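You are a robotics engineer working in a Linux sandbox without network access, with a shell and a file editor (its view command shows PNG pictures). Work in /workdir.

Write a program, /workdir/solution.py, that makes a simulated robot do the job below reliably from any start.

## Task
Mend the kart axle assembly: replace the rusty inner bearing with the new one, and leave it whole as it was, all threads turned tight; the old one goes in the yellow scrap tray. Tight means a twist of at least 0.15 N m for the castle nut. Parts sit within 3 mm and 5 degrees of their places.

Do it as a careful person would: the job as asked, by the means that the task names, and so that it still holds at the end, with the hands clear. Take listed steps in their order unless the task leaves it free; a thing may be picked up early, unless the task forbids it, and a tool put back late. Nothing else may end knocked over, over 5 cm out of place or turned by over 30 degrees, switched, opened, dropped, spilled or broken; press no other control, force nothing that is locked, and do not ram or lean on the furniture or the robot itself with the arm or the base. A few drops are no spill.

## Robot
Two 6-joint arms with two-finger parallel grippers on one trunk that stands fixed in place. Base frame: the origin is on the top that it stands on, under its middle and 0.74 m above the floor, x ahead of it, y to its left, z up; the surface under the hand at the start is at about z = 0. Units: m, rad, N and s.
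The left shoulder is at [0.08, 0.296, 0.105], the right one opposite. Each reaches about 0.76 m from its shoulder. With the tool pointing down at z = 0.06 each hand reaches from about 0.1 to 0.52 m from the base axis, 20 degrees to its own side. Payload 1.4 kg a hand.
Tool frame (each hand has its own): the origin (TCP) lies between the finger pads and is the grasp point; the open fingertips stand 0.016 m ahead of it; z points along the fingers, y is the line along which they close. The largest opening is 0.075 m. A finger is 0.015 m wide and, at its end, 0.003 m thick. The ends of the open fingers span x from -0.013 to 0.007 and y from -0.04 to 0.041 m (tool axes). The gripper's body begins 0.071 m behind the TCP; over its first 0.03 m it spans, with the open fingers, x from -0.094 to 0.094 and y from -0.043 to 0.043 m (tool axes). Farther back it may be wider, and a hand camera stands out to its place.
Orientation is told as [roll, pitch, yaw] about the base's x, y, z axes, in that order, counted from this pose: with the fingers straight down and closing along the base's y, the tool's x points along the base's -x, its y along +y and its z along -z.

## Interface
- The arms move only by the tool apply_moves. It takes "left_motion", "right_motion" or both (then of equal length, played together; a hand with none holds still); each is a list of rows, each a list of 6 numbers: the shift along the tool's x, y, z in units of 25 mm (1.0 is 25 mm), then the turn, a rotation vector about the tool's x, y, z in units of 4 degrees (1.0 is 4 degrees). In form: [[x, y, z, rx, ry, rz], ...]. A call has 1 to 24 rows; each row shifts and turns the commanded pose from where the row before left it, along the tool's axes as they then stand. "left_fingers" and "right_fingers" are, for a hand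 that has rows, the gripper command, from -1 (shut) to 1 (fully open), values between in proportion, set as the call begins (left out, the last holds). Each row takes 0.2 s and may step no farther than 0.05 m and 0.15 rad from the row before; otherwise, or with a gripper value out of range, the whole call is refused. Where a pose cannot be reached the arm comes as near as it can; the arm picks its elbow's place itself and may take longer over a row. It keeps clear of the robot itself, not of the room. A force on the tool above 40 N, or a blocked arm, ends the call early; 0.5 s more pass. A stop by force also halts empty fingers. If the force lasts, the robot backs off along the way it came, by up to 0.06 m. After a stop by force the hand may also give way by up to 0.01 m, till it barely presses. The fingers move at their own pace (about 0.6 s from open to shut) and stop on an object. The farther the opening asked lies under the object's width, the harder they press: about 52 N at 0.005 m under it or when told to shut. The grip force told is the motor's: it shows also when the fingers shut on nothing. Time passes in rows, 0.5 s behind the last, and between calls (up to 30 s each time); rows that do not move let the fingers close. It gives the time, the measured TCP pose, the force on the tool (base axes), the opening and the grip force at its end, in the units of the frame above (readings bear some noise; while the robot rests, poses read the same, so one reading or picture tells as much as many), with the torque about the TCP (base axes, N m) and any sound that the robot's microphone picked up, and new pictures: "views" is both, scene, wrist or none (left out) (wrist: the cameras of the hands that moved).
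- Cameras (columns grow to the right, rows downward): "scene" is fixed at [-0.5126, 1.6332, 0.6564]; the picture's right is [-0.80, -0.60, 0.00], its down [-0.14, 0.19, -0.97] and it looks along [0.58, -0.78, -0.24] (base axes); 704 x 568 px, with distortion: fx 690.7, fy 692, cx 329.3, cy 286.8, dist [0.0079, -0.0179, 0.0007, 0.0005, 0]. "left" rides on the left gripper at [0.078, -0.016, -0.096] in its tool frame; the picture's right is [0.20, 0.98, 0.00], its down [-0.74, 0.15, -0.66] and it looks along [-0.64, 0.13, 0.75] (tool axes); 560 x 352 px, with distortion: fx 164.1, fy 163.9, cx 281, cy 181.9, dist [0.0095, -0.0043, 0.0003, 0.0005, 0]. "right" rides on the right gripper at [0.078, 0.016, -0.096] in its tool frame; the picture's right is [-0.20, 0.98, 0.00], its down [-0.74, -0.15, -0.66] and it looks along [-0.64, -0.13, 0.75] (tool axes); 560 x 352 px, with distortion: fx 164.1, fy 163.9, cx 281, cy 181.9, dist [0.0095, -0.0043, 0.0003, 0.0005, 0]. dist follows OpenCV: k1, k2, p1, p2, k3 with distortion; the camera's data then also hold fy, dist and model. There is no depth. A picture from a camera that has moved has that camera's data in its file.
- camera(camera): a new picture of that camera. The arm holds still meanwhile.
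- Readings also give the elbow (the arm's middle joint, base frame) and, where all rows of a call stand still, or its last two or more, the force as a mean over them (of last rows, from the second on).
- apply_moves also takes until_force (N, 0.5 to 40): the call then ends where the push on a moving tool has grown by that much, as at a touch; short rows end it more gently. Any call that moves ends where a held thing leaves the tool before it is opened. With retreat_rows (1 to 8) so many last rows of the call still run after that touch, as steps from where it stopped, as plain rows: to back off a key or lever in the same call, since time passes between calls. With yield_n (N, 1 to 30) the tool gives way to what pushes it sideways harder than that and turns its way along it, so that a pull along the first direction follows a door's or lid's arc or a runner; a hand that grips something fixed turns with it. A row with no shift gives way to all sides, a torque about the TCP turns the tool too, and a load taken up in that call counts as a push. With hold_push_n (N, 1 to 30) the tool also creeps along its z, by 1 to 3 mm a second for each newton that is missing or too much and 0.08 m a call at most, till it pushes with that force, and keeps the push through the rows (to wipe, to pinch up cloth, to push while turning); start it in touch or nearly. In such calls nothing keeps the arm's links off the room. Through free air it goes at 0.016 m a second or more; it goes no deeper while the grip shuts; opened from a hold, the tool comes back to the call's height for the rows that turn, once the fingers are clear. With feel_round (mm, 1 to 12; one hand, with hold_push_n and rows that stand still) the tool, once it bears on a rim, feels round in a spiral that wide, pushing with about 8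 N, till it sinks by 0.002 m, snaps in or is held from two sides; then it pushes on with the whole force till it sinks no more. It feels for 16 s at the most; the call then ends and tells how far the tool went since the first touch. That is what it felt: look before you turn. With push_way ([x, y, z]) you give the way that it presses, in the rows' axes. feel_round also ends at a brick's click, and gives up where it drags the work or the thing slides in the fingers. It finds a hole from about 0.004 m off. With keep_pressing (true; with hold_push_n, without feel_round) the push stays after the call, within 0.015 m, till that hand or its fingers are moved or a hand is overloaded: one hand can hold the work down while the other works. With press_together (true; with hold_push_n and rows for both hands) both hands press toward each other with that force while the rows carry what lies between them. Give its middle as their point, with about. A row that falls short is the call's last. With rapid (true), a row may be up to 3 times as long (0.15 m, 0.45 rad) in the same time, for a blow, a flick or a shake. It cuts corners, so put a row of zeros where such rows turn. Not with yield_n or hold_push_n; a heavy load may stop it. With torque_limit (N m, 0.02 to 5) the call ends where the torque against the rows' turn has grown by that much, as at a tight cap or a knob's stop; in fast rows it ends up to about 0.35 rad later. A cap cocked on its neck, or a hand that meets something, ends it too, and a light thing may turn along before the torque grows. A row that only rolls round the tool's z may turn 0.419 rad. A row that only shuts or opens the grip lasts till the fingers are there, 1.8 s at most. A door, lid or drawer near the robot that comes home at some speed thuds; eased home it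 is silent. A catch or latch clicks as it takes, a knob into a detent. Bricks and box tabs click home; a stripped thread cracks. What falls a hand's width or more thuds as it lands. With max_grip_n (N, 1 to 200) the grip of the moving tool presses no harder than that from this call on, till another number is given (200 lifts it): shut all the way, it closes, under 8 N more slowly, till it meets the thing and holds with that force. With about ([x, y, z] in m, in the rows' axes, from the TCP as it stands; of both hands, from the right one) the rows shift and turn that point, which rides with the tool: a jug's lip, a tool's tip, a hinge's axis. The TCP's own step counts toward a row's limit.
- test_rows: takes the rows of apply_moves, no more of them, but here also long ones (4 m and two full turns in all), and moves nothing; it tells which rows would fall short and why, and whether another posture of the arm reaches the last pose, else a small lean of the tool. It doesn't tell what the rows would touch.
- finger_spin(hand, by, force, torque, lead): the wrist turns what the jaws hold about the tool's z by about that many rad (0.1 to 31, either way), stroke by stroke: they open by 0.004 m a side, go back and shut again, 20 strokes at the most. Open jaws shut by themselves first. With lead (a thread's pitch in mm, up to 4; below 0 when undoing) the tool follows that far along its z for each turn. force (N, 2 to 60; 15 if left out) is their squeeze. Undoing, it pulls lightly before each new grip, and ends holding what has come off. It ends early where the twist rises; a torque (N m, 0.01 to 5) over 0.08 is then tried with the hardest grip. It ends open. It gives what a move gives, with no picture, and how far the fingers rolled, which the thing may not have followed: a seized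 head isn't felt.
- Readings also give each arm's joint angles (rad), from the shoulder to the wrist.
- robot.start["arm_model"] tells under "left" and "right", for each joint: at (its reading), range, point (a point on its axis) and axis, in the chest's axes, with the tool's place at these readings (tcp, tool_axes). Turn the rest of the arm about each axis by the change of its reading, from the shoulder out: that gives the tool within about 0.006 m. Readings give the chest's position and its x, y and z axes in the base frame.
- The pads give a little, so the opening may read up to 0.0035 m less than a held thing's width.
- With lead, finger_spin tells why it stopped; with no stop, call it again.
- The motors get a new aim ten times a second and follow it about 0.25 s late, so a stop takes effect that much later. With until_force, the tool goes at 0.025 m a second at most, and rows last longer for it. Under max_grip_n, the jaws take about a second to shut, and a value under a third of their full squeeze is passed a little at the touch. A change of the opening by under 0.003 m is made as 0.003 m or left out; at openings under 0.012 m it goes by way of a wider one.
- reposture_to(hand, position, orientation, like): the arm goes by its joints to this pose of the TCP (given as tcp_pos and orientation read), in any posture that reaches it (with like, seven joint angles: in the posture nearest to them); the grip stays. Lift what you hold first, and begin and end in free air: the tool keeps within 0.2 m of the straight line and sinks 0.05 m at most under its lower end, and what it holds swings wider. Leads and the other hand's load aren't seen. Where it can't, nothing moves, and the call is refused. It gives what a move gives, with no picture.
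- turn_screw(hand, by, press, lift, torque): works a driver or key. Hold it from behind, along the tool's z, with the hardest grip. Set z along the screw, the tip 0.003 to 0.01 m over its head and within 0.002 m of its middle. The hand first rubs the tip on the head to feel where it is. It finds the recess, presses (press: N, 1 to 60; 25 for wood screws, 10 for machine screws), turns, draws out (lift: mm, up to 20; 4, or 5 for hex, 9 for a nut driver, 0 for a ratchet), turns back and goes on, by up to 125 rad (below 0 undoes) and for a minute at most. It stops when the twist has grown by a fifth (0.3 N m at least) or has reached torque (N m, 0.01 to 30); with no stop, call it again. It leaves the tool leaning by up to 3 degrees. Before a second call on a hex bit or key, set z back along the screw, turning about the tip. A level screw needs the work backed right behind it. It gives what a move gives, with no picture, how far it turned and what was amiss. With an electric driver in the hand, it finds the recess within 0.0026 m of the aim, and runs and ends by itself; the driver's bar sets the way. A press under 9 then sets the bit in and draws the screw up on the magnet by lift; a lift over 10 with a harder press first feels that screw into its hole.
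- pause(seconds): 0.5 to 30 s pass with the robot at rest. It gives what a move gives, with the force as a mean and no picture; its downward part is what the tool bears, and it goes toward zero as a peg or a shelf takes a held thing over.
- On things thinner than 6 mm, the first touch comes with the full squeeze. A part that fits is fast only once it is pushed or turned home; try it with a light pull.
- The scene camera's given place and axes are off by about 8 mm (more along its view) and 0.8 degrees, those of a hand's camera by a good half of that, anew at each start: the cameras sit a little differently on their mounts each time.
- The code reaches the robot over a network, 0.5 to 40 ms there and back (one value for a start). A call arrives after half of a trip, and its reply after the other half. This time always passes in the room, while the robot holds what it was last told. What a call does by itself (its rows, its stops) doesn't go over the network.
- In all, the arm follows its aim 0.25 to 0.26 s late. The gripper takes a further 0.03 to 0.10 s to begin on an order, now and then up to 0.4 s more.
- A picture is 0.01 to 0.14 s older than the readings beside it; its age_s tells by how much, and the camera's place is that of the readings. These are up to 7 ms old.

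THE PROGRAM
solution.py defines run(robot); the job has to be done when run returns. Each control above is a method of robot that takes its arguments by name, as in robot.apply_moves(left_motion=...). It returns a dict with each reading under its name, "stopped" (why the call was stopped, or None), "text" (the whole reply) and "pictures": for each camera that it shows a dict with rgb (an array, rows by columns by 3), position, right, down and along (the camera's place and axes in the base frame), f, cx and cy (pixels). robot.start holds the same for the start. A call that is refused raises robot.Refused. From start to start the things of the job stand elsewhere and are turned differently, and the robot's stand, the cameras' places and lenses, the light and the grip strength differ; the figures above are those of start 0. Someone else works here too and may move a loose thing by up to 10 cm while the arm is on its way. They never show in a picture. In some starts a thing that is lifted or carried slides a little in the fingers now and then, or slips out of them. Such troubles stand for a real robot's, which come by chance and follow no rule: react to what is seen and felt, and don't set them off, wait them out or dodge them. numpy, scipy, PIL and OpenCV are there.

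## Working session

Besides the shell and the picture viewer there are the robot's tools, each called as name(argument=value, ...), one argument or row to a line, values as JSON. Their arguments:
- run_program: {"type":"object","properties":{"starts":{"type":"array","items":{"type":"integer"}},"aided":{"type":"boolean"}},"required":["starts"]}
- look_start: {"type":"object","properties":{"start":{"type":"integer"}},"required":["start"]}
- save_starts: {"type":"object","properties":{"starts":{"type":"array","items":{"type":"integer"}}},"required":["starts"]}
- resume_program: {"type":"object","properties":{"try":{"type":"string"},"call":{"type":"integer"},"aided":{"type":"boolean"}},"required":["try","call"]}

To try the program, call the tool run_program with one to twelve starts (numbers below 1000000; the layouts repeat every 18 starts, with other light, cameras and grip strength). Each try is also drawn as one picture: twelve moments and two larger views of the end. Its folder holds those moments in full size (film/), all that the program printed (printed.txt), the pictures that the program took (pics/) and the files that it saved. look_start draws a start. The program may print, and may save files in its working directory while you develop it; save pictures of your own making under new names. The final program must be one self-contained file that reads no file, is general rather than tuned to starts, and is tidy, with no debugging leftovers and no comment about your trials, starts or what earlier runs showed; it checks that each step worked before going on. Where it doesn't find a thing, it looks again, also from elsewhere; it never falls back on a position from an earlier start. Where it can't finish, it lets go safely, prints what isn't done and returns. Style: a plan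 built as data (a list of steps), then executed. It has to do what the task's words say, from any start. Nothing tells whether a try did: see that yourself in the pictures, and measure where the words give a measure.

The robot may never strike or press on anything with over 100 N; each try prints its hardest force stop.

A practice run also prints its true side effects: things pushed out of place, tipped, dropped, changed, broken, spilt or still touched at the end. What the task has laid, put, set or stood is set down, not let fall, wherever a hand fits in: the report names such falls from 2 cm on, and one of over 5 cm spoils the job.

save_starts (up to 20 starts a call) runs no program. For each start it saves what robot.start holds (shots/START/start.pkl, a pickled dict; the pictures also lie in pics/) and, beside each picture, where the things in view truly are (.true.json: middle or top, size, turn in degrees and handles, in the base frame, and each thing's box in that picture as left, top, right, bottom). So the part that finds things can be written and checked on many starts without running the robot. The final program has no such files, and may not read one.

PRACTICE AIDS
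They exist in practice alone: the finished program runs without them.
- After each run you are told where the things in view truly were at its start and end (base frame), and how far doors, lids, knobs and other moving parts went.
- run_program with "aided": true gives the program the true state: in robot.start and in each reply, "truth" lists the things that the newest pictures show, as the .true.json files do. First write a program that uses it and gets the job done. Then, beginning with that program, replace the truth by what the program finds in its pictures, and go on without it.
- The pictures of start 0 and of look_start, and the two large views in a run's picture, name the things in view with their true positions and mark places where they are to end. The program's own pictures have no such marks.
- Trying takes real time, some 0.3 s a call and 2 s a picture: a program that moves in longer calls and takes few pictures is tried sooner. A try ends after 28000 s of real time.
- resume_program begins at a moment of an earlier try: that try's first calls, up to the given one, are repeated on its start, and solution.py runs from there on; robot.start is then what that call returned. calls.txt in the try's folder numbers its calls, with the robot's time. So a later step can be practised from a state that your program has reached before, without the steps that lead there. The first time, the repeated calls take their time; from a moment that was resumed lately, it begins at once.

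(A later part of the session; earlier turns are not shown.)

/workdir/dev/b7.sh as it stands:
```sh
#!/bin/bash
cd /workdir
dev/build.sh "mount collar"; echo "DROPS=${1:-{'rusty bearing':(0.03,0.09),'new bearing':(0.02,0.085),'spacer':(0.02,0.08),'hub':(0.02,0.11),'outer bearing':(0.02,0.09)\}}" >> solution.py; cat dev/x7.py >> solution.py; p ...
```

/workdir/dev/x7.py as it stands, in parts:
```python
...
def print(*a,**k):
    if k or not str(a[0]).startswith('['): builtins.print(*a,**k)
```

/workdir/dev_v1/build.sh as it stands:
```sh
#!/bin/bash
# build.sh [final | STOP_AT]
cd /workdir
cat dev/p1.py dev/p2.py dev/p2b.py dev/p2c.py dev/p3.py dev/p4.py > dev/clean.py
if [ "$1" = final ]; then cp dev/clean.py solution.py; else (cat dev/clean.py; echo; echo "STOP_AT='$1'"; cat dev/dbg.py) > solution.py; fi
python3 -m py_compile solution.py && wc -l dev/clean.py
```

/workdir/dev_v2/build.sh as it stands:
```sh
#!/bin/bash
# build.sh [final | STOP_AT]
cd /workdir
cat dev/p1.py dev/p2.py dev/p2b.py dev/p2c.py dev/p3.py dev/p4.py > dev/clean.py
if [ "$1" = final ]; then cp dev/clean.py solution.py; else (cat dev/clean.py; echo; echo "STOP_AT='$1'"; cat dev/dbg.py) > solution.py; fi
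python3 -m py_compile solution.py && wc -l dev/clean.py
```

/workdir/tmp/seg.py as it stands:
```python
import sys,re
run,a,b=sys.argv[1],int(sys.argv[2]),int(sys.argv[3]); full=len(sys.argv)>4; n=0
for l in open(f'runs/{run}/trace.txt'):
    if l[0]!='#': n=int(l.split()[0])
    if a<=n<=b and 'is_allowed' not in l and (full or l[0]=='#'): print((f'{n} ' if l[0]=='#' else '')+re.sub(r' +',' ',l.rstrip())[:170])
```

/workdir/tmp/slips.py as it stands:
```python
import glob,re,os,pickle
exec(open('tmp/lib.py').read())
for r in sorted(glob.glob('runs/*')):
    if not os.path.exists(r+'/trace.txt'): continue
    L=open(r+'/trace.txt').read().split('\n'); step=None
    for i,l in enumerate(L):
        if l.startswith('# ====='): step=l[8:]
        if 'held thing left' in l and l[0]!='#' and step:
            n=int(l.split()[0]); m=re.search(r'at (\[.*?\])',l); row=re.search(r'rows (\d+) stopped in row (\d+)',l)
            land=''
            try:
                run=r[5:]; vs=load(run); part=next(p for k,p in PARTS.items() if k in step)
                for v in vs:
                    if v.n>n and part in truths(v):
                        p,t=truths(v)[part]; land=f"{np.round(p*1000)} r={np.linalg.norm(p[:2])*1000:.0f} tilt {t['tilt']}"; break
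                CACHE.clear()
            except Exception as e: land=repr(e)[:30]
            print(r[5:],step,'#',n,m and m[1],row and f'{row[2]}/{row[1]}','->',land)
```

```bash
cd /workdir; grep -n -i "stopped\|!!" runs/039_start120/trace.txt | cut -c1-330 | head -20; n=$(grep -n "!!" runs/039_start120/trace.txt | head -1 | cut -d: -f1); sed -n "$((n-14)),$((n+14))p" runs/039_start120/trace.txt | tr -s ' ' | cut -c1-330
```

```text
356:267 l 391.7 at [-97.7 -58.5  86.7] [-80.5  17.5] lag [ 1.4 -0.6 12.9] [-0.5 -0.1  0.3] F [1.0, -0.6, 2.9] Tz 0.0 w 0.0 rows 11 stopped in row 11 (left hand): the held thing left the tool; the commanded pose is now the measured one
358:# !! set_down [-100.  -60.    0.] -1.4142 Lost('the spacer is lost or out of reach')
359:# !! park  Lost('the spacer is lost or out of reach')
360:# !!!! set_aside spacer Lost('the spacer is lost or out of reach')
834:647 l 881.5 at [ -2.2  -0.7 130. ] [-1.7 17.2] lag [-0.1 -2.9  1.6] [  1.6   3.3 118.4] F [-1.0, 0.6, 0.3] Tz 0.01 w 23.2 rows 24 stopped in row 3 (left hand): the torque grew by the amount asked; the commanded pose is now the measured one
260 l 380.8 at [-1.2 1.8 85.4] [-60.5 17.5] lag [-0.9 -0.2 2.4] [-0. -0.1 -0.2] F [1.5, 0.0, 0.8] Tz 0.01 w 40.5 rows 1 
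# = lower P[-0.9 1.6 86.2][-60.3 17.2] -> -0.0008
261 l 381.5 at [-1.2 1.8 85.4] [-60.5 17.5] lag [-1.4 -0. 1.8] [-0.2 -0.3 -0.3] F [-1.1, 2.0, 0.2] Tz 0.03 w 40.5 rows 1 
262 l 382.2 at [-2. 2.5 84.5] [-60.4 17.1] lag [-2.1 0.9 0.3] [-0.1 -0.2 -0.2] F [-2.8, 1.8, -1.6] Tz -0.03 w 40.5 rows 1 
263 l 382.9 at [-0.3 1.6 84.9] [-60.2 17.1] lag [-1.6 0.6 -0.7] [-0.1 -0.2 -0.2] F [-1.9, 0.9, -1.3] Tz 0.01 w 40.5 rows 1 
264 l 383.6 at [-0.4 1.8 85. ] [-60.2 17.1] lag [-1.2 0.8 -1.7] [ 0. -0.2 -0.1] F [-1.7, 2.0, -1.6] Tz -0.01 w 40.5 rows 1 
265 l 385.0 at [-1.1 1.7 85.2] [-60.3 17. ] lag [-1.9 0.7 -1.4] [ 0.1 -0. -0.2] F [-1.1, 1.1, 0.4] Tz 0.04 w 24.2 rows 1 
266 l 388.3 at [ -1.2 2.4 182.6] [-60.3 17. ] lag [-1.9 1.2 -1.6] [-0.1 -0.1 -0.2] F [-1.4, 3.1, -2.9] Tz -0.01 w 24.2 rows 14 
# > park 
# = is_allowed P[-100.3 -58. 97.2][-81. 17.] P[-100.3 -58. 37.2][-81. 17.] -> True
# = free_spot -> ([-100. -60. 0.],-1.4142)
# >> set_down [-100. -60. 0.] -1.4142
267 l 391.7 at [-97.7 -58.5 86.7] [-80.5 17.5] lag [ 1.4 -0.6 12.9] [-0.5 -0.1 0.3] F [1.0, -0.6, 2.9] Tz 0.0 w 0.0 rows 11 stopped in row 11 (left hand): the held thing left the tool; the commanded pose is now the measured one
268 l 392.8 at [-97.9 -58.5 86.9] [-80.4 17.5] lag [0.5 0.1 0.2] [ 0. -0.1 0.2] F [0.0, 1.1, 0.5] Tz 0.0 w 40.0 rows 1 
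# !! set_down [-100. -60. 0.] -1.4142 Lost('the spacer is lost or out of reach')
# !! park Lost('the spacer is lost or out of reach')
# !!!! set_aside spacer Lost('the spacer is lost or out of reach')
# > recover the spacer is lost or out of reach
269 l 394.0 at [-97.7 -57.2 122.9] [-80.4 16.7] lag [ 0.9 1.5 -5.7] [0.8 0.2 0.1] F [-0.9, 3.5, -3.7] Tz 0.02 w 40.0 rows 3 
# >> locate spacer
270 l 395.6 at [-70.4 -32.6 166.1] [-74.6 8.7] lag [-2.1 1.4 0.4] [-0. -0.1 -0.1] F [-1.2, 3.5, -2.0] Tz -0.01 w 75.0 rows 5 
271 l picture
# find spacer view 271 hint [-97.3 -60.9 0. ] -> [-76.3 -51.7 0. ] 0.89
# ===== scrap rusty bearing
# = is_allowed P[103.9 222. 83.7][-9.7 28.6] P[103.9 222. 23.7][-9.7 28.6] -> True
# = choose_grip rusty bearing [108.1 221.3 4. ] lr tray -> (left,-0.17,0.5)
# > take_off rusty bearing l
272 l 400.6 at [ -2.8 2.9 162.5] [-60.4 28. ] lag [-0.7 -0.7 0.3] [ 0.5 0.4 -0. ] F [0.9, -1.8, 1.3] Tz 0.0 w 56.0 rows 8 
273 l picture
```

```bash
cd /workdir; sed -n '270,284p;690,739p' runs/043_start139/calls.txt | awk '{printf "%s:%s%s ", $1,$2,($4=="apply_moves"?"":"("$4")")}'; echo; cat > solution.py <<'E'
def run(robot):
    print([l for l in robot.start["text"].splitlines() if "stop" in l or "heard" in l or "force" in l or "tcp" in l or "width" in l])
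E
```

```text
270:389.1 271:390.0 272:391.1 273:394.7 274:395.6 275:396.9 276:398.3 277:398.3(camera) 278:399.8 279:399.8(camera) 280:401.6 281:402.3 282:403.3 283:404.2 284:405.1 690:928.9(camera) 691:930.5 692:931.2 693:931.9 694:932.6 695:933.4 696:934.1 697:934.8 698:935.5 699:936.3 700:937.2 701:938.1 702:939.0 703:940.0 704:940.9 705:941.8 706:942.7 707:943.5 708:944.2 709:944.9 710:945.6 711:947.1 712:948.2 713:951.3 714:952.2 715:952.9 716:953.6 717:954.6 718:955.5 719:956.4 720:957.3 721:958.3 722:959.2 723:960.1 724:961.0 725:962.0 726:962.9 727:963.6 728:964.5 729:965.5 730:966.4 731:967.3 732:968.2 733:969.0 734:969.9 735:971.2 736:971.2(camera) 737:972.0 738:974.9 739:979.3 
```

resume_program(
  try="runs/043_start139",
  call=700,
)

```text
start 139: the program ran to its end; ended at 937 s after 0 calls; force stops 1, the hardest at 41 N; side effects: none; picture: runs/044_start139/film.png
truly, at the start (base frame, m): new bearing middle [0.379, -0.145, 0.006], turned -20.0 degrees; kart hub middle [0.265, -0.02, 0.066], turned -90.0 degrees; dust cap middle [0.265, -0.02, 0.11], turned -90.0 degrees; yellow scrap tray top [0.37, 0.2, 0.004], turned -90.0 degrees; yellow scrap tray middle [0.37, 0.2, 0.014], turned -90.0 degrees; motor leaflet middle [0.59, 0.441, 0.133], turned 180.0 degrees; carton leaflet middle [0.49, -0.521, 0.133], turned 0.0 degrees; kart axle leaflet middle [0.605, 0.093, 0.133], turned -102.0 degrees; new spark plug middle [0.288, 0.615, 0.049], turned 180.0 degrees; reed block middle [0.222, 0.615, 0.027], turned 180.0 degrees; parts block middle [0.21, 0.615, 0.013], turned 180.0 degrees; small carburetor middle [0.135, 0.615, 0.064], turned 180.0 degrees; filter dish middle [0.3, 0.715, 0.006], turned 180.0 degrees
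truly, at the end (base frame, m): kart hub middle [0.264, -0.02, 0.066], turned -90.0 degrees; flanged outer bearing middle [0.265, -0.02, 0.093], turned -89.0 degrees; axle collar middle [0.265, -0.02, 0.106], turned -91.0 degrees; castle nut middle [0.265, -0.02, 0.118], turned -105.0 degrees; dust cap middle [0.143, -0.022, 0.025], turned -71.0 degrees; rusty inner bearing middle [0.372, 0.206, 0.01], turned -83.0 degrees; yellow scrap tray top [0.369, 0.201, 0.004], turned -90.0 degrees; yellow scrap tray middle [0.369, 0.201, 0.014], turned -90.0 degrees; new spark plug middle [0.288, 0.615, 0.049], turned 180.0 degrees; reed block middle [0.222, 0.615, 0.027], turned 180.0 degrees; motor leaflet middle [0.59, 0.441, 0.133], turned 180.0 degrees; small carburetor middle [0.135, 0.615, 0.064], turned 180.0 degrees; parts block middle [0.21, 0.615, 0.013], turned 180.0 degrees
['left_tcp_pos: [0.2605, 0.2996, 0.3307]', 'left_force: [0.6, -0.2, -0.5]', 'left_gripper_width: 0.075', 'left_gripper_force: 0.0', 'right_tcp_pos: [0.1453, -0.0203, 0.0694]', 'right_force: [1.0, 1.8, 1.5]', 'right_gripper_width: 0.075', 'right_gripper_force: 0.1', 'stops so far: 1, the hardest at 41 N']
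```

resume_program(
  try="runs/043_start139",
  call=276,
)

```text
start 139: the program ran to its end; ended at 398 s after 0 calls; force stops 1, the hardest at 41 N; side effects: none; picture: runs/045_start139/film.png
truly, at the start (base frame, m): new bearing middle [0.379, -0.145, 0.006], turned -20.0 degrees; kart hub middle [0.265, -0.02, 0.066], turned -90.0 degrees; dust cap middle [0.265, -0.02, 0.11], turned -90.0 degrees; yellow scrap tray top [0.37, 0.2, 0.004], turned -90.0 degrees; yellow scrap tray middle [0.37, 0.2, 0.014], turned -90.0 degrees; motor leaflet middle [0.59, 0.441, 0.133], turned 180.0 degrees; carton leaflet middle [0.49, -0.521, 0.133], turned 0.0 degrees; kart axle leaflet middle [0.605, 0.093, 0.133], turned -102.0 degrees; new spark plug middle [0.288, 0.615, 0.049], turned 180.0 degrees; reed block middle [0.222, 0.615, 0.027], turned 180.0 degrees; parts block middle [0.21, 0.615, 0.013], turned 180.0 degrees; small carburetor middle [0.135, 0.615, 0.064], turned 180.0 degrees; filter dish middle [0.3, 0.715, 0.006], turned 180.0 degrees
truly, at the end (base frame, m): new bearing middle [0.379, -0.145, 0.006], turned -20.0 degrees; bearing spacer tube middle [0.265, -0.02, 0.066], turned -90.0 degrees; kart hub middle [0.203, 0.118, 0.028], turned -73.0 degrees; flanged outer bearing middle [0.383, -0.045, 0.008], turned -105.0 degrees; axle collar middle [0.265, -0.142, 0.005], turned -106.0 degrees; castle nut middle [0.203, -0.122, 0.008], turned -159.0 degrees; dust cap middle [0.143, -0.022, 0.025], turned -71.0 degrees; rusty inner bearing middle [0.265, -0.02, 0.042], turned -90.0 degrees; yellow scrap tray top [0.37, 0.2, 0.004], turned -90.0 degrees; yellow scrap tray middle [0.37, 0.2, 0.014], turned -90.0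 degrees; kart axle leaflet middle [0.605, 0.093, 0.133], turned -102.0 degrees; new spark plug middle [0.288, 0.615, 0.049], turned 180.0 degrees; reed block middle [0.222, 0.615, 0.027], turned 180.0 degrees; motor leaflet middle [0.59, 0.441, 0.133], turned 180.0 degrees; small carburetor middle [0.135, 0.615, 0.064], turned 180.0 degrees; parts block middle [0.21, 0.615, 0.013], turned 180.0 degrees
['left_tcp_pos: [0.2605, 0.2996, 0.3307]', 'left_force: [0.9, -0.1, 0.5]', 'left_gripper_width: 0.075', 'left_gripper_force: 0.0', 'right_tcp_pos: [0.2666, -0.0226, 0.1772]', 'right_force: [4.3, 4.3, 3.4]', 'right_gripper_width: 0.0562', 'right_gripper_force: 0.1', 'stops so far: 1, the hardest at 41 N']
```

```bash
cd /workdir; awk '{printf "%s:%s%s ", $1,$2,($4=="apply_moves"?"":"("$4")")}' runs/043_start139/calls.txt | tr ' ' '\n' | sed -n '255,280p' | tr '\n' ' '
```

```text
255:372.8 256:373.7 257:374.6 258:375.6 259:376.5 260:377.2 261:379.0 262:380.5 263:380.5(camera) 264:383.8 265:383.8(camera) 266:385.6 267:386.3 268:387.2 269:388.2 270:389.1 271:390.0 272:391.1 273:394.7 274:395.6 275:396.9 276:398.3 277:398.3(camera) 278:399.8 279:399.8(camera) 280:401.6 
```

resume_program(
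  try="runs/043_start139",
  call=273,
)

```text
start 139: the program ran to its end; ended at 395 s after 0 calls; force stops 1, the hardest at 41 N; side effects: none; picture: runs/046_start139/film.png
truly, at the start (base frame, m): new bearing middle [0.379, -0.145, 0.006], turned -20.0 degrees; kart hub middle [0.265, -0.02, 0.066], turned -90.0 degrees; dust cap middle [0.265, -0.02, 0.11], turned -90.0 degrees; yellow scrap tray top [0.37, 0.2, 0.004], turned -90.0 degrees; yellow scrap tray middle [0.37, 0.2, 0.014], turned -90.0 degrees; motor leaflet middle [0.59, 0.441, 0.133], turned 180.0 degrees; carton leaflet middle [0.49, -0.521, 0.133], turned 0.0 degrees; kart axle leaflet middle [0.605, 0.093, 0.133], turned -102.0 degrees; new spark plug middle [0.288, 0.615, 0.049], turned 180.0 degrees; reed block middle [0.222, 0.615, 0.027], turned 180.0 degrees; parts block middle [0.21, 0.615, 0.013], turned 180.0 degrees; small carburetor middle [0.135, 0.615, 0.064], turned 180.0 degrees; filter dish middle [0.3, 0.715, 0.006], turned 180.0 degrees
truly, at the end (base frame, m): new bearing middle [0.379, -0.145, 0.006], turned -20.0 degrees; bearing spacer tube middle [0.265, -0.02, 0.066], turned -90.0 degrees; kart hub middle [0.203, 0.118, 0.028], turned -73.0 degrees; flanged outer bearing middle [0.383, -0.045, 0.008], turned -105.0 degrees; axle collar middle [0.265, -0.142, 0.005], turned -106.0 degrees; castle nut middle [0.203, -0.122, 0.008], turned -159.0 degrees; dust cap middle [0.143, -0.022, 0.025], turned -71.0 degrees; rusty inner bearing middle [0.265, -0.02, 0.042], turned -90.0 degrees; yellow scrap tray top [0.37, 0.2, 0.004], turned -90.0 degrees; yellow scrap tray middle [0.37, 0.2, 0.014], turned -90.0 degrees; kart axle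 leaflet middle [0.605, 0.093, 0.133], turned -102.0 degrees; new spark plug middle [0.288, 0.615, 0.049], turned 180.0 degrees; reed block middle [0.222, 0.615, 0.027], turned 180.0 degrees; motor leaflet middle [0.59, 0.441, 0.133], turned 180.0 degrees; small carburetor middle [0.135, 0.615, 0.064], turned 180.0 degrees; parts block middle [0.21, 0.615, 0.013], turned 180.0 degrees
['left_tcp_pos: [0.2605, 0.2996, 0.3308]', 'left_force: [0.9, -0.1, 0.6]', 'left_gripper_width: 0.075', 'left_gripper_force: 0.0', 'right_tcp_pos: [0.2642, -0.0251, 0.1079]', 'right_force: [0.8, -0.8, -1.3]', 'right_gripper_width: 0.0146', 'right_gripper_force: 53.7', 'stops so far: 1, the hardest at 41 N', 'stopped in row 15 (right hand): the force on the tool passed its limit at 41 N (the readings are from after the stop); the commanded pose is now the measured one']
```

```bash
cd /workdir; dev/b7.sh; cat dev/x7.py; cat tmp/drops.py
```

```text
1772 dev/clean.py
DROPS={'rusty bearing':(0.03,0.09),'new bearing':(0.02,0.085),'spacer':(0.02,0.08),'hub':(0.02,0.11),'outer bearing':(0.02,0.09)}

# forced drops near the axle: each listed part is let go once on its way, where it passes a random distance from the axle
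import random
_rng=random.Random(); _pending=dict(DROPS)
_take=Hand.take
def _take2(self,part,point,*a):
    _take(self,part,point,*a); self.drop=None; axle=np.hypot(*point[:2])<0.01
    if part.name in _pending and axle==(part is OLD): self.drop=(_rng.uniform(*_pending[part.name]),axle)
Hand.take=_take2
_pr=Hand.play_rows
def _pr2(self,rows,opening=None,**o):
    if self.load and getattr(self,'drop',None) and opening is None:
        r0,axle=self.drop; pose=self.command; rs=[]
        for r in rows[::-1]:
            rs.append(np.hypot(*(self.correction(self.q)*pose)(self.load.offset)[:2])); pose=pose*Pose(np.array(r[:3])*0.025,spin(np.radians(np.array(r[3:])*4))).inverse()
        rs=rs[::-1]; k=next((i for i,a in enumerate(rs) if (a>r0 if axle else a<r0)),None)
        if k is not None:
            del _pending[self.load.part.name]; self.drop=None; w=self.width; load=self.load
            if k: _pr(self,rows[:k],**o)
            self.call('apply_moves',**{self.side+'_motion':rows[k:k+1],self.side+'_fingers':min(1,2*(w+0.012)/OPEN-1)})
            self.call('apply_moves',**{self.side+'_motion':[[0.0]*6]*4})
            _STACK.append('dropped '+load.part.name); v=self.picture(); _STACK.pop()
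            note('* DROP',load.part.name,mm(self.load_place()))
            self.command=self.read_pose()
            return _pr(self,[[0.0]*6],0.0)
    return _pr(self,rows,opening,**o)
Hand.play_rows=_pr2
_att=attempt
def attempt(job,robot,action,*arguments):
    problem=_att(job,robot,action,*arguments)
    if problem and arguments and action is not Job.set_aside:
        print('GAVE UP',arguments[0].name); job.missing=None
        if job.hand.load: job.park()
        if arguments[0] is HUB: raise KeyboardInterrupt
        return None
    return problem
import builtins
def print(*a,**k):
    if k or not str(a[0]).startswith('['): builtins.print(*a,**k)
import sys,re,glob
exec(open('tmp/lib.py').read())
for pat in sys.argv[1:]:
  for r in sorted(glob.glob(f'runs/{pat}*')):
    run=r[5:]; vs=load(run); print('--',run)
    txt=open(r+'/trace.txt').read().split('# =====')
    for v in vs:
        if 'dropped' not in v.tag: continue
        name=v.tag.split('dropped ')[1]; part=PARTS[name]
        seg=next(s for s in txt if f'* DROP {name}' in s)
        at_=re.search(r'DROP .*?(\[.*?\])',seg)[1]
        w=next((w for w in vs if w.n>=v.n and part in truths(w)),None)
        land='?' if w is None else '%s r=%.0f tilt %s v%d'%(np.round(truths(w)[part][0]*1000),np.hypot(*truths(w)[part][0][:2])*1000,truths(w)[part][1].get('tilt'),w.n)
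        errs=[re.sub(r"the |the [a-z ]*?(bearing|spacer|hub) ","",m)[:30] for m in re.findall(r"!!!! .*?\w+\('(.*)'\)",seg)][1:]
        ts=[float(x) for x in re.findall(r'^\d+ [rl] ([\d.]+) at',seg,re.M)]
        print(f'{name[:6]} #{v.n} from {at_} -> {land} {ts[-1]-ts[0]:.0f}s',errs)
    CACHE.clear()
```

run_program(
  starts=[124,125,126,127,128,129],
  aided=true,
)

```text
start 124: the program ran to its end; ended at 1429 s after 903 calls; force stops 0; side effects: none; picture: runs/047_start124/film.png
truly, at the start (base frame, m): new bearing middle [0.085, -0.146, 0.006], turned 140.0 degrees; kart hub middle [0.215, -0.12, 0.066], turned -90.0 degrees; dust cap middle [0.215, -0.12, 0.11], turned -90.0 degrees; yellow scrap tray top [0.32, 0.1, 0.004], turned -90.0 degrees; yellow scrap tray middle [0.32, 0.1, 0.014], turned -90.0 degrees; motor leaflet middle [0.54, 0.341, 0.133], turned 180.0 degrees; kart axle leaflet middle [0.532, -0.031, 0.133], turned -78.0 degrees; new spark plug middle [0.238, 0.515, 0.049], turned 180.0 degrees; carton leaflet middle [0.44, -0.621, 0.133], turned 0.0 degrees; reed block middle [0.172, 0.515, 0.027], turned 180.0 degrees; parts block middle [0.16, 0.515, 0.013], turned 180.0 degrees; finned cylinder middle [0.653, 0.526, 0.026], turned -174.0 degrees; small carburetor middle [0.085, 0.515, 0.064], turned 180.0 degrees; filter dish middle [0.25, 0.615, 0.006], turned 180.0 degrees
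truly, at the end (base frame, m): new bearing middle [0.215, -0.12, 0.042], turned -154.0 degrees; bearing spacer tube middle [0.215, -0.12, 0.066], turned -23.0 degrees; kart hub middle [0.147, -0.315, 0.034], turned 52.0 degrees; flanged outer bearing middle [0.134, -0.022, 0.008], turned -64.0 degrees; axle collar middle [0.093, -0.082, 0.005], turned -58.0 degrees; castle nut middle [0.315, -0.183, 0.008], turned 175.0 degrees; dust cap middle [0.417, -0.108, 0.025], turned -4.0 degrees; rusty inner bearing middle [0.323, 0.103, 0.01], turned -76.0 degrees; yellow scrap tray top [0.319, 0.1, 0.004], turned -90.0 degrees; yellow scrap tray middle [0.319, 0.1, 0.014], turned -90.0 degrees; kart axle leaflet middle [0.532, -0.031, 0.133], turned -78.0 degrees; motor leaflet middle [0.54, 0.341, 0.133], turned 180.0 degrees
GAVE UP hub
end 1429s calls 876 cpu 211 [('r', True), ('l', True)]

start 125: the program ran to its end; ended at 1557 s after 1395 calls; force stops 0; side effects: kh hub was dropped, not set down; kh worn was dropped, not set down; kh outer was dropped, not set down; picture: runs/047_start125/film.png
truly, at the start (base frame, m): new bearing middle [0.417, -0.163, 0.006], turned -120.0 degrees; kart hub middle [0.315, 0.08, 0.066], turned -90.0 degrees; dust cap middle [0.315, 0.08, 0.11], turned -90.0 degrees; yellow scrap tray top [0.42, 0.3, 0.004], turned -90.0 degrees; yellow scrap tray middle [0.42, 0.3, 0.014], turned -90.0 degrees; carton leaflet middle [0.54, -0.421, 0.133], turned 0.0 degrees; kart axle leaflet middle [0.635, 0.062, 0.133], turned -84.0 degrees; motor leaflet middle [0.64, 0.541, 0.133], turned 180.0 degrees; label feeder middle [0.23, -0.604, 0.038], turned 0.0 degrees; new spark plug middle [0.338, 0.715,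 0.049], turned 180.0 degrees; reed block middle [0.272, 0.715, 0.027], turned 180.0 degrees
truly, at the end (base frame, m): bearing spacer tube middle [0.414, 0.142, 0.012], turned 65.0 degrees; kart hub middle [0.315, 0.081, 0.066], turned -90.0 degrees; flanged outer bearing middle [0.315, 0.08, 0.093], turned -120.0 degrees; axle collar middle [0.214, 0.019, 0.005], turned -111.0 degrees; castle nut middle [0.315, 0.201, 0.008], turned -112.0 degrees; dust cap middle [0.193, 0.082, 0.025], turned -109.0 degrees; rusty inner bearing middle [0.426, 0.3, 0.01], turned 20.0 degrees; yellow scrap tray top [0.42, 0.3, 0.004], turned -90.0 degrees; yellow scrap tray middle [0.42, 0.3, 0.014], turned -90.0 degrees; kart axle leaflet middle [0.635, 0.062, 0.133], turned -84.0 degrees; carton leaflet middle [0.54, -0.421, 0.133], turned 0.0 degrees; label feeder middle [0.23, -0.604, 0.038], turned 0.0 degrees
GAVE UP spacer
end 1557s calls 1313 cpu 135 [('l', True), ('r', True)]

start 126: the program ran to its end; ended at 1289 s after 1111 calls; force stops 0; side effects: kh hub was dropped, not set down; kh worn was dropped, not set down; kh tube was dropped, not set down; picture: runs/047_start126/film.png
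truly, at the start (base frame, m): new bearing middle [0.183, -0.222, 0.006], turned 43.0 degrees; kart hub middle [0.265, -0.12, 0.066], turned -90.0 degrees; dust cap middle [0.265, -0.12, 0.11], turned -90.0 degrees; yellow scrap tray top [0.37, 0.1, 0.004], turned -90.0 degrees; yellow scrap tray middle [0.37, 0.1, 0.014], turned -90.0 degrees; kart axle leaflet middle [0.545, -0.096, 0.133], turned -87.0 degrees; motor leaflet middle [0.59, 0.341, 0.133], turned 180.0 degrees; new spark plug middle [0.288, 0.515, 0.049], turned 180.0 degrees; carton leaflet middle [0.49, -0.621, 0.133], turned 0.0 degrees; reed block middle [0.222, 0.515, 0.027], turned 180.0 degrees; parts block middle [0.21, 0.515, 0.013], turned 180.0 degrees; small carburetor middle [0.135, 0.515, 0.064], turned 180.0 degrees; filter dish middle [0.3, 0.615, 0.006], turned 180.0 degrees; finned cylinder middle [0.703, 0.526, 0.026], turned -174.0 degrees; pleated filter middle [0.21, 0.615, 0.014], turned 180.0 degrees
truly, at the end (base frame, m): new bearing middle [0.265, -0.12, 0.042], turned 38.0 degrees; bearing spacer tube middle [0.265, -0.12, 0.066], turned -49.0 degrees; kart hub middle [0.395, -0.181, 0.045], turned -152.0 degrees; flanged outer bearing middle [0.384, -0.163, 0.008], turned -109.0 degrees; axle collar middle [0.205, -0.021, 0.005], turned -67.0 degrees; castle nut middle [0.142, -0.099, 0.008], turned -138.0 degrees; dust cap middle [0.284, -0.242, 0.025], turned -118.0 degrees; rusty inner bearing middle [0.373, 0.102, 0.01], turned -60.0 degrees; yellow scrap tray top [0.37, 0.1, 0.004], turned -90.0 degrees; kart axle leaflet middle [0.55, -0.094, 0.133], turned -87.0 degrees; yellow scrap tray middle [0.37, 0.1, 0.014], turned -90.0 degrees; new spark plug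 middle [0.288, 0.515, 0.049], turned 180.0 degrees; reed block middle [0.222, 0.515, 0.027], turned 180.0 degrees; small carburetor middle [0.135, 0.515, 0.064], turned 180.0 degrees; parts block middle [0.21, 0.515, 0.013], turned 180.0 degrees; motor leaflet middle [0.59, 0.341, 0.133], turned 180.0 degrees
GAVE UP hub
end 1289s calls 854 cpu 135 [('r', True), ('l', True)]

start 127: the program ran to its end; ended at 824 s after 703 calls; force stops 0; side effects: none; picture: runs/047_start127/film.png
truly, at the start (base frame, m): new bearing middle [0.124, -0.026, 0.006], turned 114.0 degrees; kart hub middle [0.265, -0.07, 0.066], turned -90.0 degrees; dust cap middle [0.265, -0.07, 0.11], turned -90.0 degrees; yellow scrap tray top [0.37, 0.15, 0.004], turned -90.0 degrees; yellow scrap tray middle [0.37, 0.15, 0.014], turned -90.0 degrees; new spark plug middle [0.288, 0.565, 0.049], turned 180.0 degrees; reed block middle [0.222, 0.565, 0.027], turned 180.0 degrees; carton leaflet middle [0.49, -0.571, 0.133], turned 0.0 degrees; parts block middle [0.21, 0.565, 0.013], turned 180.0 degrees; motor leaflet middle [0.59, 0.391, 0.133], turned 180.0 degrees; small carburetor middle [0.135, 0.565, 0.064], turned 180.0 degrees; kart axle leaflet middle [0.601, -0.028, 0.133], turned -79.0 degrees; filter dish middle [0.3, 0.665, 0.006], turned 180.0 degrees; pleated filter middle [0.21, 0.665, 0.014], turned 180.0 degrees; filter cover middle [0.12, 0.655, 0.005], turned 180.0 degrees
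truly, at the end (base frame, m): new bearing middle [0.265, -0.07, 0.042], turned 71.0 degrees; bearing spacer tube middle [0.265, -0.07, 0.066], turned -163.0 degrees; kart hub middle [0.157, 0.268, 0.028], turned -33.0 degrees; flanged outer bearing middle [0.356, -0.054, 0.008], turned -98.0 degrees; axle collar middle [0.324, -0.172, 0.005], turned -112.0 degrees; castle nut middle [0.142, -0.092, 0.008], turned -137.0 degrees; dust cap middle [0.265, -0.192, 0.025], turned -110.0 degrees; rusty inner bearing middle [0.371, 0.154, 0.01], turned 0.0 degrees; yellow scrap tray top [0.37, 0.15, 0.004], turned -90.0 degrees; yellow scrap tray middle [0.37, 0.15, 0.014], turned -90.0 degrees; new spark plug middle [0.288, 0.565, 0.049], turned 180.0 degrees; reed block middle [0.222, 0.565, 0.027], turned 180.0 degrees; small carburetor middle [0.135, 0.565, 0.064], turned 180.0 degrees; parts block middle [0.21, 0.565, 0.013], turned 180.0 degrees; motor leaflet middle [0.59, 0.391, 0.133], turned 180.0 degrees; kart axle leaflet middle [0.601, -0.028, 0.133], turned -79.0 degrees
GAVE UP hub
end 824s calls 668 cpu 63 [('r', True), ('l', False)]

start 128: the program ran to its end; ended at 1101 s after 887 calls; force stops 0; side effects: kh outer was dropped, not set down; kh inner was dropped, not set down; kh hub was dropped, not set down; kh worn was dropped, not set down; picture: runs/047_start128/film.png
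truly, at the start (base frame, m): new bearing middle [0.43, -0.232, 0.006], turned 141.0 degrees; kart hub middle [0.315, 0.03, 0.066], turned -90.0 degrees; dust cap middle [0.315, 0.03, 0.11], turned -90.0 degrees; yellow scrap tray top [0.42, 0.25, 0.004], turned -90.0 degrees; yellow scrap tray middle [0.42, 0.25, 0.014], turned -90.0 degrees; carton leaflet middle [0.54, -0.471, 0.133], turned 0.0 degrees; motor leaflet middle [0.64, 0.491, 0.133], turned 180.0 degrees; kart axle leaflet middle [0.62, 0.001, 0.133], turned -97.0 degrees; new spark plug middle [0.338, 0.665, 0.049], turned 180.0 degrees; reed block middle [0.272, 0.665, 0.027], turned 180.0 degrees; label feeder middle [0.23, -0.654, 0.038], turned 0.0 degrees; parts block middle [0.26, 0.665, 0.013], turned 180.0 degrees; small carburetor middle [0.185, 0.665, 0.064], turned 180.0 degrees
truly, at the end (base frame, m): kart hub middle [0.316, 0.03, 0.066], turned -90.0 degrees; flanged outer bearing middle [0.315, 0.03, 0.093], turned -68.0 degrees; axle collar middle [0.214, -0.029, 0.005], turned -108.0 degrees; castle nut middle [0.316, 0.152, 0.008], turned 0.0 degrees; dust cap middle [0.194, 0.032, 0.025], turned -107.0 degrees; rusty inner bearing middle [0.425, 0.251, 0.01], turned -21.0 degrees; yellow scrap tray top [0.42, 0.251, 0.004], turned -90.0 degrees; yellow scrap tray middle [0.42, 0.251, 0.014], turned -90.0 degrees; kart axle leaflet middle [0.62, 0.001, 0.133], turned -97.0 degrees; carton leaflet middle [0.54, -0.471, 0.133], turned 0.0 degrees
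end 1101s calls 852 cpu 100 [('l', True), ('r', True)]

start 129: the program ran to its end; ended at 1468 s after 1310 calls; force stops 0; side effects: none; picture: runs/047_start129/film.png
truly, at the start (base frame, m): new bearing middle [0.105, 0.057, 0.006], turned 74.0 degrees; kart hub middle [0.165, -0.07, 0.066], turned -90.0 degrees; dust cap middle [0.165, -0.07, 0.11], turned -90.0 degrees; yellow scrap tray top [0.27, 0.15, 0.004], turned -90.0 degrees; motor leaflet middle [0.49, 0.391, 0.133], turned 180.0 degrees; yellow scrap tray middle [0.27, 0.15, 0.014], turned -90.0 degrees; carton leaflet middle [0.39, -0.571, 0.133], turned 0.0 degrees; kart axle leaflet middle [0.512, -0.008, 0.133], turned -108.0 degrees; new spark plug middle [0.188, 0.565, 0.049], turned 180.0 degrees; reed block middle [0.122, 0.565, 0.027], turned 180.0 degrees; parts block middle [0.11, 0.565, 0.013], turned 180.0 degrees; filter dish middle [0.2, 0.665, 0.006], turned 180.0 degrees
truly, at the end (base frame, m): new bearing middle [0.165, -0.07, 0.042], turned 78.0 degrees; bearing spacer tube middle [0.219, -0.165, 0.012], turned 105.0 degrees; kart hub middle [0.164, -0.07, 0.066], turned -89.0 degrees; flanged outer bearing middle [0.165, -0.07, 0.093], turned 109.0 degrees; axle collar middle [0.285, -0.011, 0.005], turned -70.0 degrees; castle nut middle [0.189, 0.049, 0.008], turned -90.0 degrees; dust cap middle [0.299, -0.066, 0.025], turned -107.0 degrees; rusty inner bearing middle [0.272, 0.155, 0.01], turned -139.0 degrees; yellow scrap tray top [0.27, 0.15, 0.004], turned -90.0 degrees; yellow scrap tray middle [0.27, 0.15, 0.014], turned -90.0 degrees; kart axle leaflet middle [0.514, -0.005, 0.133], turned -107.0 degrees; motor leaflet middle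 [0.49, 0.391, 0.133], turned 180.0 degrees; reed block middle [0.122, 0.565, 0.027], turned 180.0 degrees; parts block middle [0.11, 0.565, 0.013], turned 180.0 degrees; small carburetor middle [0.035, 0.565, 0.064], turned 180.0 degrees
GAVE UP spacer
end 1468s calls 1238 cpu 91 [('r', True), ('l', True)]
```

```bash
cd /workdir; cp dev/final_c.py solution.py; python3 tmp/drops.py 047
```

```text
-- 047_start124
rusty  #394 from [ 25.   40.2 142.5] -> [30. 47.  8.] r=56 tilt 0 v394 113s []
new be #494 from [-33.4 -10.  142.2] -> [-53. -15.   8.] r=55 tilt 0 v494 140s []
spacer #598 from [ 46.5   5.7 143.9] -> [51.  5.  8.] r=51 tilt 0 v598 125s []
hub #699 from [ 35.6 -59.5 146.8] -> [ -68. -195.  -32.] r=207 tilt 123 v699 323s []
-- 047_start125
rusty  #286 from [ 35.6  64.5 133.4] -> [30. 49.  8.] r=57 tilt 0 v286 95s ['fingers met something beside r']
new be #387 from [ 21.3 -45.8 140.1] -> [ 32. -71.  -2.] r=78 tilt 17 v387 103s []
spacer #491 from [ 51.8  28.1 120.1] -> [31. 52.  4.] r=61 tilt 90 v491 550s ['fingers met something beside s', 'spacer is lost or out of reach', 'spacer is lost or out of reach', 'spacer is lost or out of reach', 'spacer is lost or out of reach']
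hub #996 from [-26.7 -40.9 149.2] -> [-57. -52.   1.] r=77 tilt 5 v996 179s ['hub does not go on']
outer  #1178 from [-14.6 -53.8 142.4] -> [ -75. -249.    0.] r=260 tilt 180 v1178 190s ['outer bearing is lost or out o', 'outer bearing is lost or out o']
-- 047_start126
rusty  #286 from [ 32.8  57.3 129. ] -> [29. 47.  8.] r=55 tilt 0 v286 129s []
new be #382 from [-43.  -61.1  83.1] -> [-54. -91.   0.] r=106 tilt 0 v382 108s []
spacer #474 from [  6.2  22.9 146.6] -> [ 8. 36.  8.] r=37 tilt 0 v474 139s []
hub #573 from [ 20.3 -17.6 151.3] -> [130. -61. -21.] r=144 tilt 99 v573 481s []
-- 047_start127
rusty  #306 from [ 39.4  71.  124.4] -> [32. 57.  8.] r=65 tilt 0 v306 96s []
new be #402 from [-60.   26.4 124.3] -> [-134.   26.    0.] r=136 tilt 0 v402 73s []
spacer #476 from [ 54.2 -37.1  95.1] -> [ 94. -58.  -5.] r=110 tilt 90 v476 191s ['outer bearing is lost or out o', 'outer bearing is lost or out o']
outer  #515 from [ 54.2 -37.1  95.1] -> [91. 16.  0.] r=92 tilt 0 v515 191s ['outer bearing is lost or out o', 'outer bearing is lost or out o']
hub #653 from [ -8.7  39.3 154.2] -> [-108.  338.    0.] r=355 tilt 0 v653 40s ['hub is lost or out of reach', 'hub is lost or out of reach', 'hub is lost or out of reach', 'hub is lost or out of reach', 'hub is lost or out of reach']
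-- 047_start128
rusty  #315 from [ 29.5  56.2 145.7] -> [16. 49.  8.] r=52 tilt 0 v315 80s []
new be #419 from [ 26.6 -34.2 149.6] -> [ 39. -50.   8.] r=63 tilt 0 v419 160s []
spacer #541 from [ -1.1  67.2 120.1] -> [42. 56.  3.] r=70 tilt 90 v541 159s ['spacer is lost or out of reach']
hub #666 from [ -1.1 -14.4 151.8] -> [ -35. -282.    0.] r=284 tilt 0 v666 91s []
outer  #763 from [ 41.    5.7 146.2] -> [170.  12.   0.] r=170 tilt 180 v763 127s ['outer bearing is lost or out o']
-- 047_start129
rusty  #283 from [ 45.4  91.8 119. ] -> [41. 85.  0.] r=94 tilt 0 v283 180s []
new be #428 from [-15.2  50.4 141.2] -> [-19.  54.   8.] r=57 tilt 0 v428 119s []
spacer #527 from [ 72.2 -28.   84.8] -> [ 60. -82.  -5.] r=102 tilt 90 v527 495s ['spacer is lost or out of reach', 'spacer is lost or out of reach', 'spacer is lost or out of reach', 'spacer is lost or out of reach', 'spacer is lost or out of reach']
hub #1021 from [ 46.9 -49.1 147.3] -> [ 95. -52. -10.] r=108 tilt 18 v1021 103s []
outer  #1140 from [ -8.   53.1 132.5] -> [-15. 144.   0.] r=145 tilt 180 v1140 124s ['outer bearing is lost or out o']
```

```bash
cd /workdir; python3 tmp/seg.py 047_start129 527 900 | grep -v "lower\|stand share" | cut -c1-150 | head -70
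```

```text
527 # * DROP spacer [ 72.2 -28. 84.8]
529 # !!!! mount spacer Lost('the spacer is lost or out of reach')
529 # > recover the spacer is lost or out of reach
529 # >> locate spacer
531 # find spacer view 531 hint [ 72.2 -28.1 7.3] -> [ 59.1 -82.1 0. ] 0.65side29
531 # > pick_up spacer rl
531 # >> lift spacer rl
531 # = choose_grip spacer [ 59.1 -82.1 0. ] rl -> None
531 # = lift spacer rl -> False
531 # >> lift spacer rl
531 # = choose_grip spacer [ 59.1 -82.1 0. ] rl -> None
531 # = lift spacer rl -> False
531 # >> lift castle nut rl
531 # = choose_grip castle nut [ 80.4 -99.4 0. ] rl -> (right,-0.2671,0.0)
533 # find castle nut view 533 hint [ 80.4 -99.4 0. ] -> [ 77.6 -98.6 0. ] 0.83
533 # >>> close_on castle nut [ 80.4 -99.4 0. ] -0.2671 0.0
554 # = lift castle nut rl -> True
554 # >> park
554 # = free_spot -> ([ 20. 120. 0.],1.2458)
554 # >>> set_down [ 20. 120. 0.] 1.2458
566 # find castle nut view 566 hint [ 18.7 116.8 0. ] -> [ 17.7 112.3 0. ] 0.82
566 # >> lift spacer rl
566 # = choose_grip spacer [ 59.1 -82.1 0. ] rl -> None
566 # = lift spacer rl -> False
566 # >> lift spacer rl
566 # = choose_grip spacer [ 59.1 -82.1 0. ] rl -> None
566 # = lift spacer rl -> False
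566 # >> lift dust cap rl
566 # = choose_grip dust cap [120.2 0. 0. ] rl -> (right,0.8095,0.3051)
568 # find dust cap view 568 hint [120.2 0. 0. ] -> [119.7 -1.2 0. ] 0.81
568 # >>> close_on dust cap [120.2 0. 0. ] 0.8095 0.3051
590 # = lift dust cap rl -> True
590 # >> park
590 # = free_spot -> ([120. 0. 0.],0.8128)
590 # >>> set_down [120. 0. 0.] 0.8128
603 # find dust cap view 603 hint [120.8 0.3 0. ] -> [119.7 -0.4 0. ] 0.73
603 # >> lift spacer rl
603 # = choose_grip spacer [ 59.1 -82.1 0. ] rl -> None
603 # = lift spacer rl -> False
603 # >> lift spacer rl
603 # = choose_grip spacer [ 59.1 -82.1 0. ] rl -> None
603 # = lift spacer rl -> False
603 # >> lift dust cap rl
603 # = choose_grip dust cap [120.8 0.3 0. ] rl -> (right,0.8117,0.3)
605 # find dust cap view 605 hint [120.8 0.3 0. ] -> [119.5 -1.2 0. ] 0.75
605 # >>> close_on dust cap [119.5 -1.2 0. ] 0.8117 0.3
620 # = lift dust cap rl -> True
620 # >> park
620 # = free_spot -> ([120. 0. 0.],0.8128)
620 # >>> set_down [120. 0. 0.] 0.8128
632 # find dust cap view 632 hint [120.3 0.1 0. ] -> [120.9 0.9 0. ] 0.78
632 # !! pick_up spacer rl Lost('the spacer is lost or out of reach')
632 # !!!! mount spacer Lost('the spacer is lost or out of reach')
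632 # > recover the spacer is lost or out of reach
633 # >> locate spacer
635 # find spacer view 635 hint [ 59.1 -82.1 0. ] -> [ 51.9 -77.6 0. ] 0.69side18
635 # > pick_up spacer rl
635 # >> lift spacer rl
635 # = choose_grip spacer [ 51.9 -77.6 0. ] rl -> None
635 # = lift spacer rl -> False
635 # >> lift spacer rl
635 # = choose_grip spacer [ 51.9 -77.6 0. ] rl -> None
635 # = lift spacer rl -> False
635 # >> lift dust cap rl
635 # = choose_grip dust cap [120.3 0.1 0. ] rl -> (right,0.8123,0.3)
637 # find dust cap view 637 hint [120.3 0.1 0. ] -> [120.6 0.6 0. ] 0.79
637 # >>> close_on dust cap [120.6 0.6 0. ] 0.8123 0.3
647 # = lift dust cap rl -> True
647 # >> park
647 # = free_spot -> ([120. 0. 0.],0.8128)
```

```bash
cd /workdir; python3 tmp/seg.py 047_start125 491 900 | grep -v "lower\|stand share" | cut -c1-150 | head -90; python3 tmp/slips.py 2>&1 | tail -30 | cut -c1-200
```

```text
491 # * DROP spacer [ 51.8 28.1 120.1]
493 # !!!! mount spacer Lost('the spacer is lost or out of reach')
493 # > recover the spacer is lost or out of reach
493 # >> locate spacer
495 # find spacer view 495 hint [51.4 27.5 7.3] -> [30.4 50.9 7.3] 0.72side150
495 # > pick_up spacer lr
495 # >> lift spacer lr
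495 # = choose_grip spacer [30.4 50.9 7.3] lr -> (left,-1.1505,0.6)
497 # find spacer view 497 hint [30.4 50.9 7.3] -> [30.8 49.7 7.3] 0.84side150
497 # >>> close_on spacer [30.8 49.7 7.3] -1.1505 0.6
508 # !! close_on spacer [30.8 49.7 7.3] -1.1505 0.6 Mishap('the fingers met something beside the spacer')
508 # !! lift spacer lr Mishap('the fingers met something beside the spacer')
508 # !! pick_up spacer lr Mishap('the fingers met something beside the spacer')
508 # !!!! mount spacer Mishap('the fingers met something beside the spacer')
508 # > recover the fingers met something beside the spacer
509 # > pick_up spacer lr
509 # >> lift spacer lr
509 # = choose_grip spacer [30.8 49.7 7.3] lr -> (left,-1.4528,0.6)
511 # find spacer view 511 hint [30.8 49.7 7.3] -> [31.1 50.5 7.3] 0.83side150
511 # >>> close_on spacer [31.1 50.5 7.3] -1.4528 0.6
525 # = lift spacer lr -> True
525 # > park
525 # = free_spot -> ([100. 60. 0.],-0.4314)
525 # >> set_down [100. 60. 0.] -0.4314
536 # > pick_up spacer lr
536 # >> lift spacer lr
536 # = choose_grip spacer [100.8 59. 0. ] lr -> (left,-0.4314,0.6)
538 # find spacer view 538 hint [100.8 59. 0. ] -> [100.3 58.5 0. ] 0.87side29
538 # = choose_grip spacer [100.3 58.5 0. ] lr -> None
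538 # = lift spacer lr -> False
538 # >> lift spacer lr
538 # = choose_grip spacer [100.3 58.5 0. ] lr -> (left,0.5236,0.0)
540 # find spacer view 540 hint [100.3 58.5 0. ] -> [99.7 57.6 0. ] 0.82side24
540 # >>> close_on spacer [99.7 57.6 0. ] 0.5236 0.0
550 # = lift spacer lr -> True
550 # >> park
550 # = free_spot -> ([100. 60. 0.],-0.4314)
550 # >>> set_down [100. 60. 0.] -0.4314
562 # >> lift spacer lr
562 # = choose_grip spacer [95.6 61.6 0. ] lr -> (left,-0.4314,0.6)
564 # find spacer view 564 hint [95.6 61.6 0. ] -> [97.9 62.9 0. ] 0.88side156
564 # >>> close_on spacer [97.9 62.9 0. ] -0.4314 0.6
586 # = lift spacer lr -> True
586 # > park
586 # = free_spot -> None
586 # = free_spot -> ([100. 60. 0.],-0.4314)
586 # >> set_down [100. 60. 0.] -0.4314
598 # > pick_up spacer r
598 # >> lift spacer r
598 # = choose_grip spacer [98.2 60.9 0. ] r -> None
598 # = lift spacer r -> False
598 # >> lift spacer lr
598 # = choose_grip spacer [98.2 60.9 0. ] lr -> (left,-0.4314,0.3)
600 # find spacer view 600 hint [98.2 60.9 0. ] -> [97.2 61.9 0. ] 0.88side156
600 # >>> close_on spacer [97.2 61.9 0. ] -0.4314 0.3
622 # = lift spacer lr -> True
622 # >> park
622 # = free_spot -> ([100. 60. 0.],-0.4314)
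622 # >>> set_down [100. 60. 0.] -0.4314
634 # >> lift spacer r
634 # = choose_grip spacer [96.8 60.7 0. ] r -> None
634 # = lift spacer r -> False
634 # >> lift spacer lr
634 # = choose_grip spacer [96.8 60.7 0. ] lr -> (left,-0.4314,0.3)
636 # find spacer view 636 hint [96.8 60.7 0. ] -> [97.5 60.4 0. ] 0.89side156
636 # >>> close_on spacer [97.5 60.4 0. ] -0.4314 0.3
648 # = lift spacer lr -> True
648 # >> park
648 # = free_spot -> ([100. 60. 0.],-0.4314)
648 # >>> set_down [100. 60. 0.] -0.4314
660 # >> lift spacer r
660 # = choose_grip spacer [100.9 59.7 0. ] r -> None
660 # = lift spacer r -> False
660 # >> lift spacer lr
660 # = choose_grip spacer [100.9 59.7 0. ] lr -> (left,-0.4314,0.3)
662 # find spacer view 662 hint [100.9 59.7 0. ] -> [99.5 59.1 0. ] 0.88side156
662 # >>> close_on spacer [99.5 59.1 0. ] -0.4314 0.3
676 # = lift spacer lr -> True
676 # >> park
676 # = free_spot -> ([100. 60. 0.],-0.4314)
676 # >>> set_down [100. 60. 0.] -0.4314
689 # !! pick_up spacer r Lost('the spacer is lost or out of reach')
689 # !!!! mount spacer Lost('the spacer is lost or out of reach')
689 # > recover the spacer is lost or out of reach
690 # >> locate spacer
692 # find spacer view 692 hint [100.2 59.8 0. ] -> [100.2 60.3 0. ] 0.83side156
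692 # > pick_up spacer r
692 # >> lift spacer r
692 # = choose_grip spacer [100.2 60.3 0. ] r -> None
692 # = lift spacer r -> False
018_start2 mount new bearing # 398 [ 151.2 -265.9   63. ] 4/20 -> 
019_start15 mount outer bearing # 495 [ 0.9 94.4 89.9] 4/14 -> [ -7. 124.   0.] r=124 tilt 0
022_start11 set_aside hub # 373 [ -2.3   1.3 154.4] 10/16 -> [ 0.  0. 38.] r=0 tilt 0
022_start16 set_aside hub # 220 [ -1.7  -0.7 140.1] 8/16 -> [ 0.  1. 38.] r=1 tilt 0
022_start23 mount hub # 412 [ -43.7 -123.4  111.9] 4/14 -> [ -64. -148.    0.] r=161 tilt 0
025_start40 set_aside hub # 314 [ -1.8  -1.5 155.9] 11/16 -> [-1.  0. 38.] r=1 tilt 0
025_start43 scrap rusty bearing # 395 [ -3.8  -2.6 148.6] 15/17 -> [ 0.  0. 36.] r=0 tilt 0
025_start43 scrap rusty bearing # 412 [ -3.6  -1.3 116.8] 10/16 -> [ 0.  0. 36.] r=0 tilt 0
026_start49 mount hub # 502 [-85.2 136.9  86.2] 9/12 -> [-91. 130.   0.] r=159 tilt 0
026_start50 mount new bearing # 315 [  33.2 -165.7   39.3] 1/17 -> [  31. -171.    0.] r=174 tilt 0
026_start51 set_aside hub # 246 [ -0.5   1.1 148. ] 10/16 -> [ 0.  0. 38.] r=0 tilt 0
026_start53 mount spacer # 444 [-43.9  80.5 102.8] 4/12 -> [-78.  75.  -5.] r=108 tilt 90
030_start55 set_aside spacer # 249 [ -2.5  -1.9 153.7] 12/15 -> [ 0.  0. 48.] r=0 tilt 0
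030_start58 mount hub # 516 [-71.   76.5 130.8] 6/15 -> [-115.   82.    0.] r=141 tilt 0
030_start59 scrap rusty bearing # 300 [ -4.4   2.5 162.5] 17/17 -> [ 0.  0. 36.] r=0 tilt 0
035_start77 scrap rusty bearing # 297 [-3.4  2.9 98.8] 8/16 -> [ 0.  0. 36.] r=0 tilt 0
036_start92 scrap rusty bearing # 298 [ -3.5   2.3 133.6] 13/16 -> [ 0.  0. 36.] r=0 tilt 0
037_start107 mount spacer # 445 [ 48.3  26.7 162.1] 7/12 -> [36. -5.  4.] r=36 tilt 90
037_start111 mount new bearing # 321 [-55.1 123.5  43. ] 1/19 -> [-58. 122.   0.] r=135 tilt 0
039_start120 set_aside spacer # 267 [-97.7 -58.5  86.7] 11/11 -> [-77. -51.   0.] r=92 tilt 0
047_start124 set_aside dust cap # 47 [116.9 -41.2  75.8] 14/14 -> [202.  12.   0.] r=202 tilt 180
047_start125 mount outer bearing # 1247 [ -44.1 -175.7   59.9] 16/24 -> [ -68. -196.    0.] r=207 tilt 180
047_start127 mount spacer # 495 [112.1  -7.8  79.8] 4/11 -> [ 94. -58.  -5.] r=110 tilt 90
```

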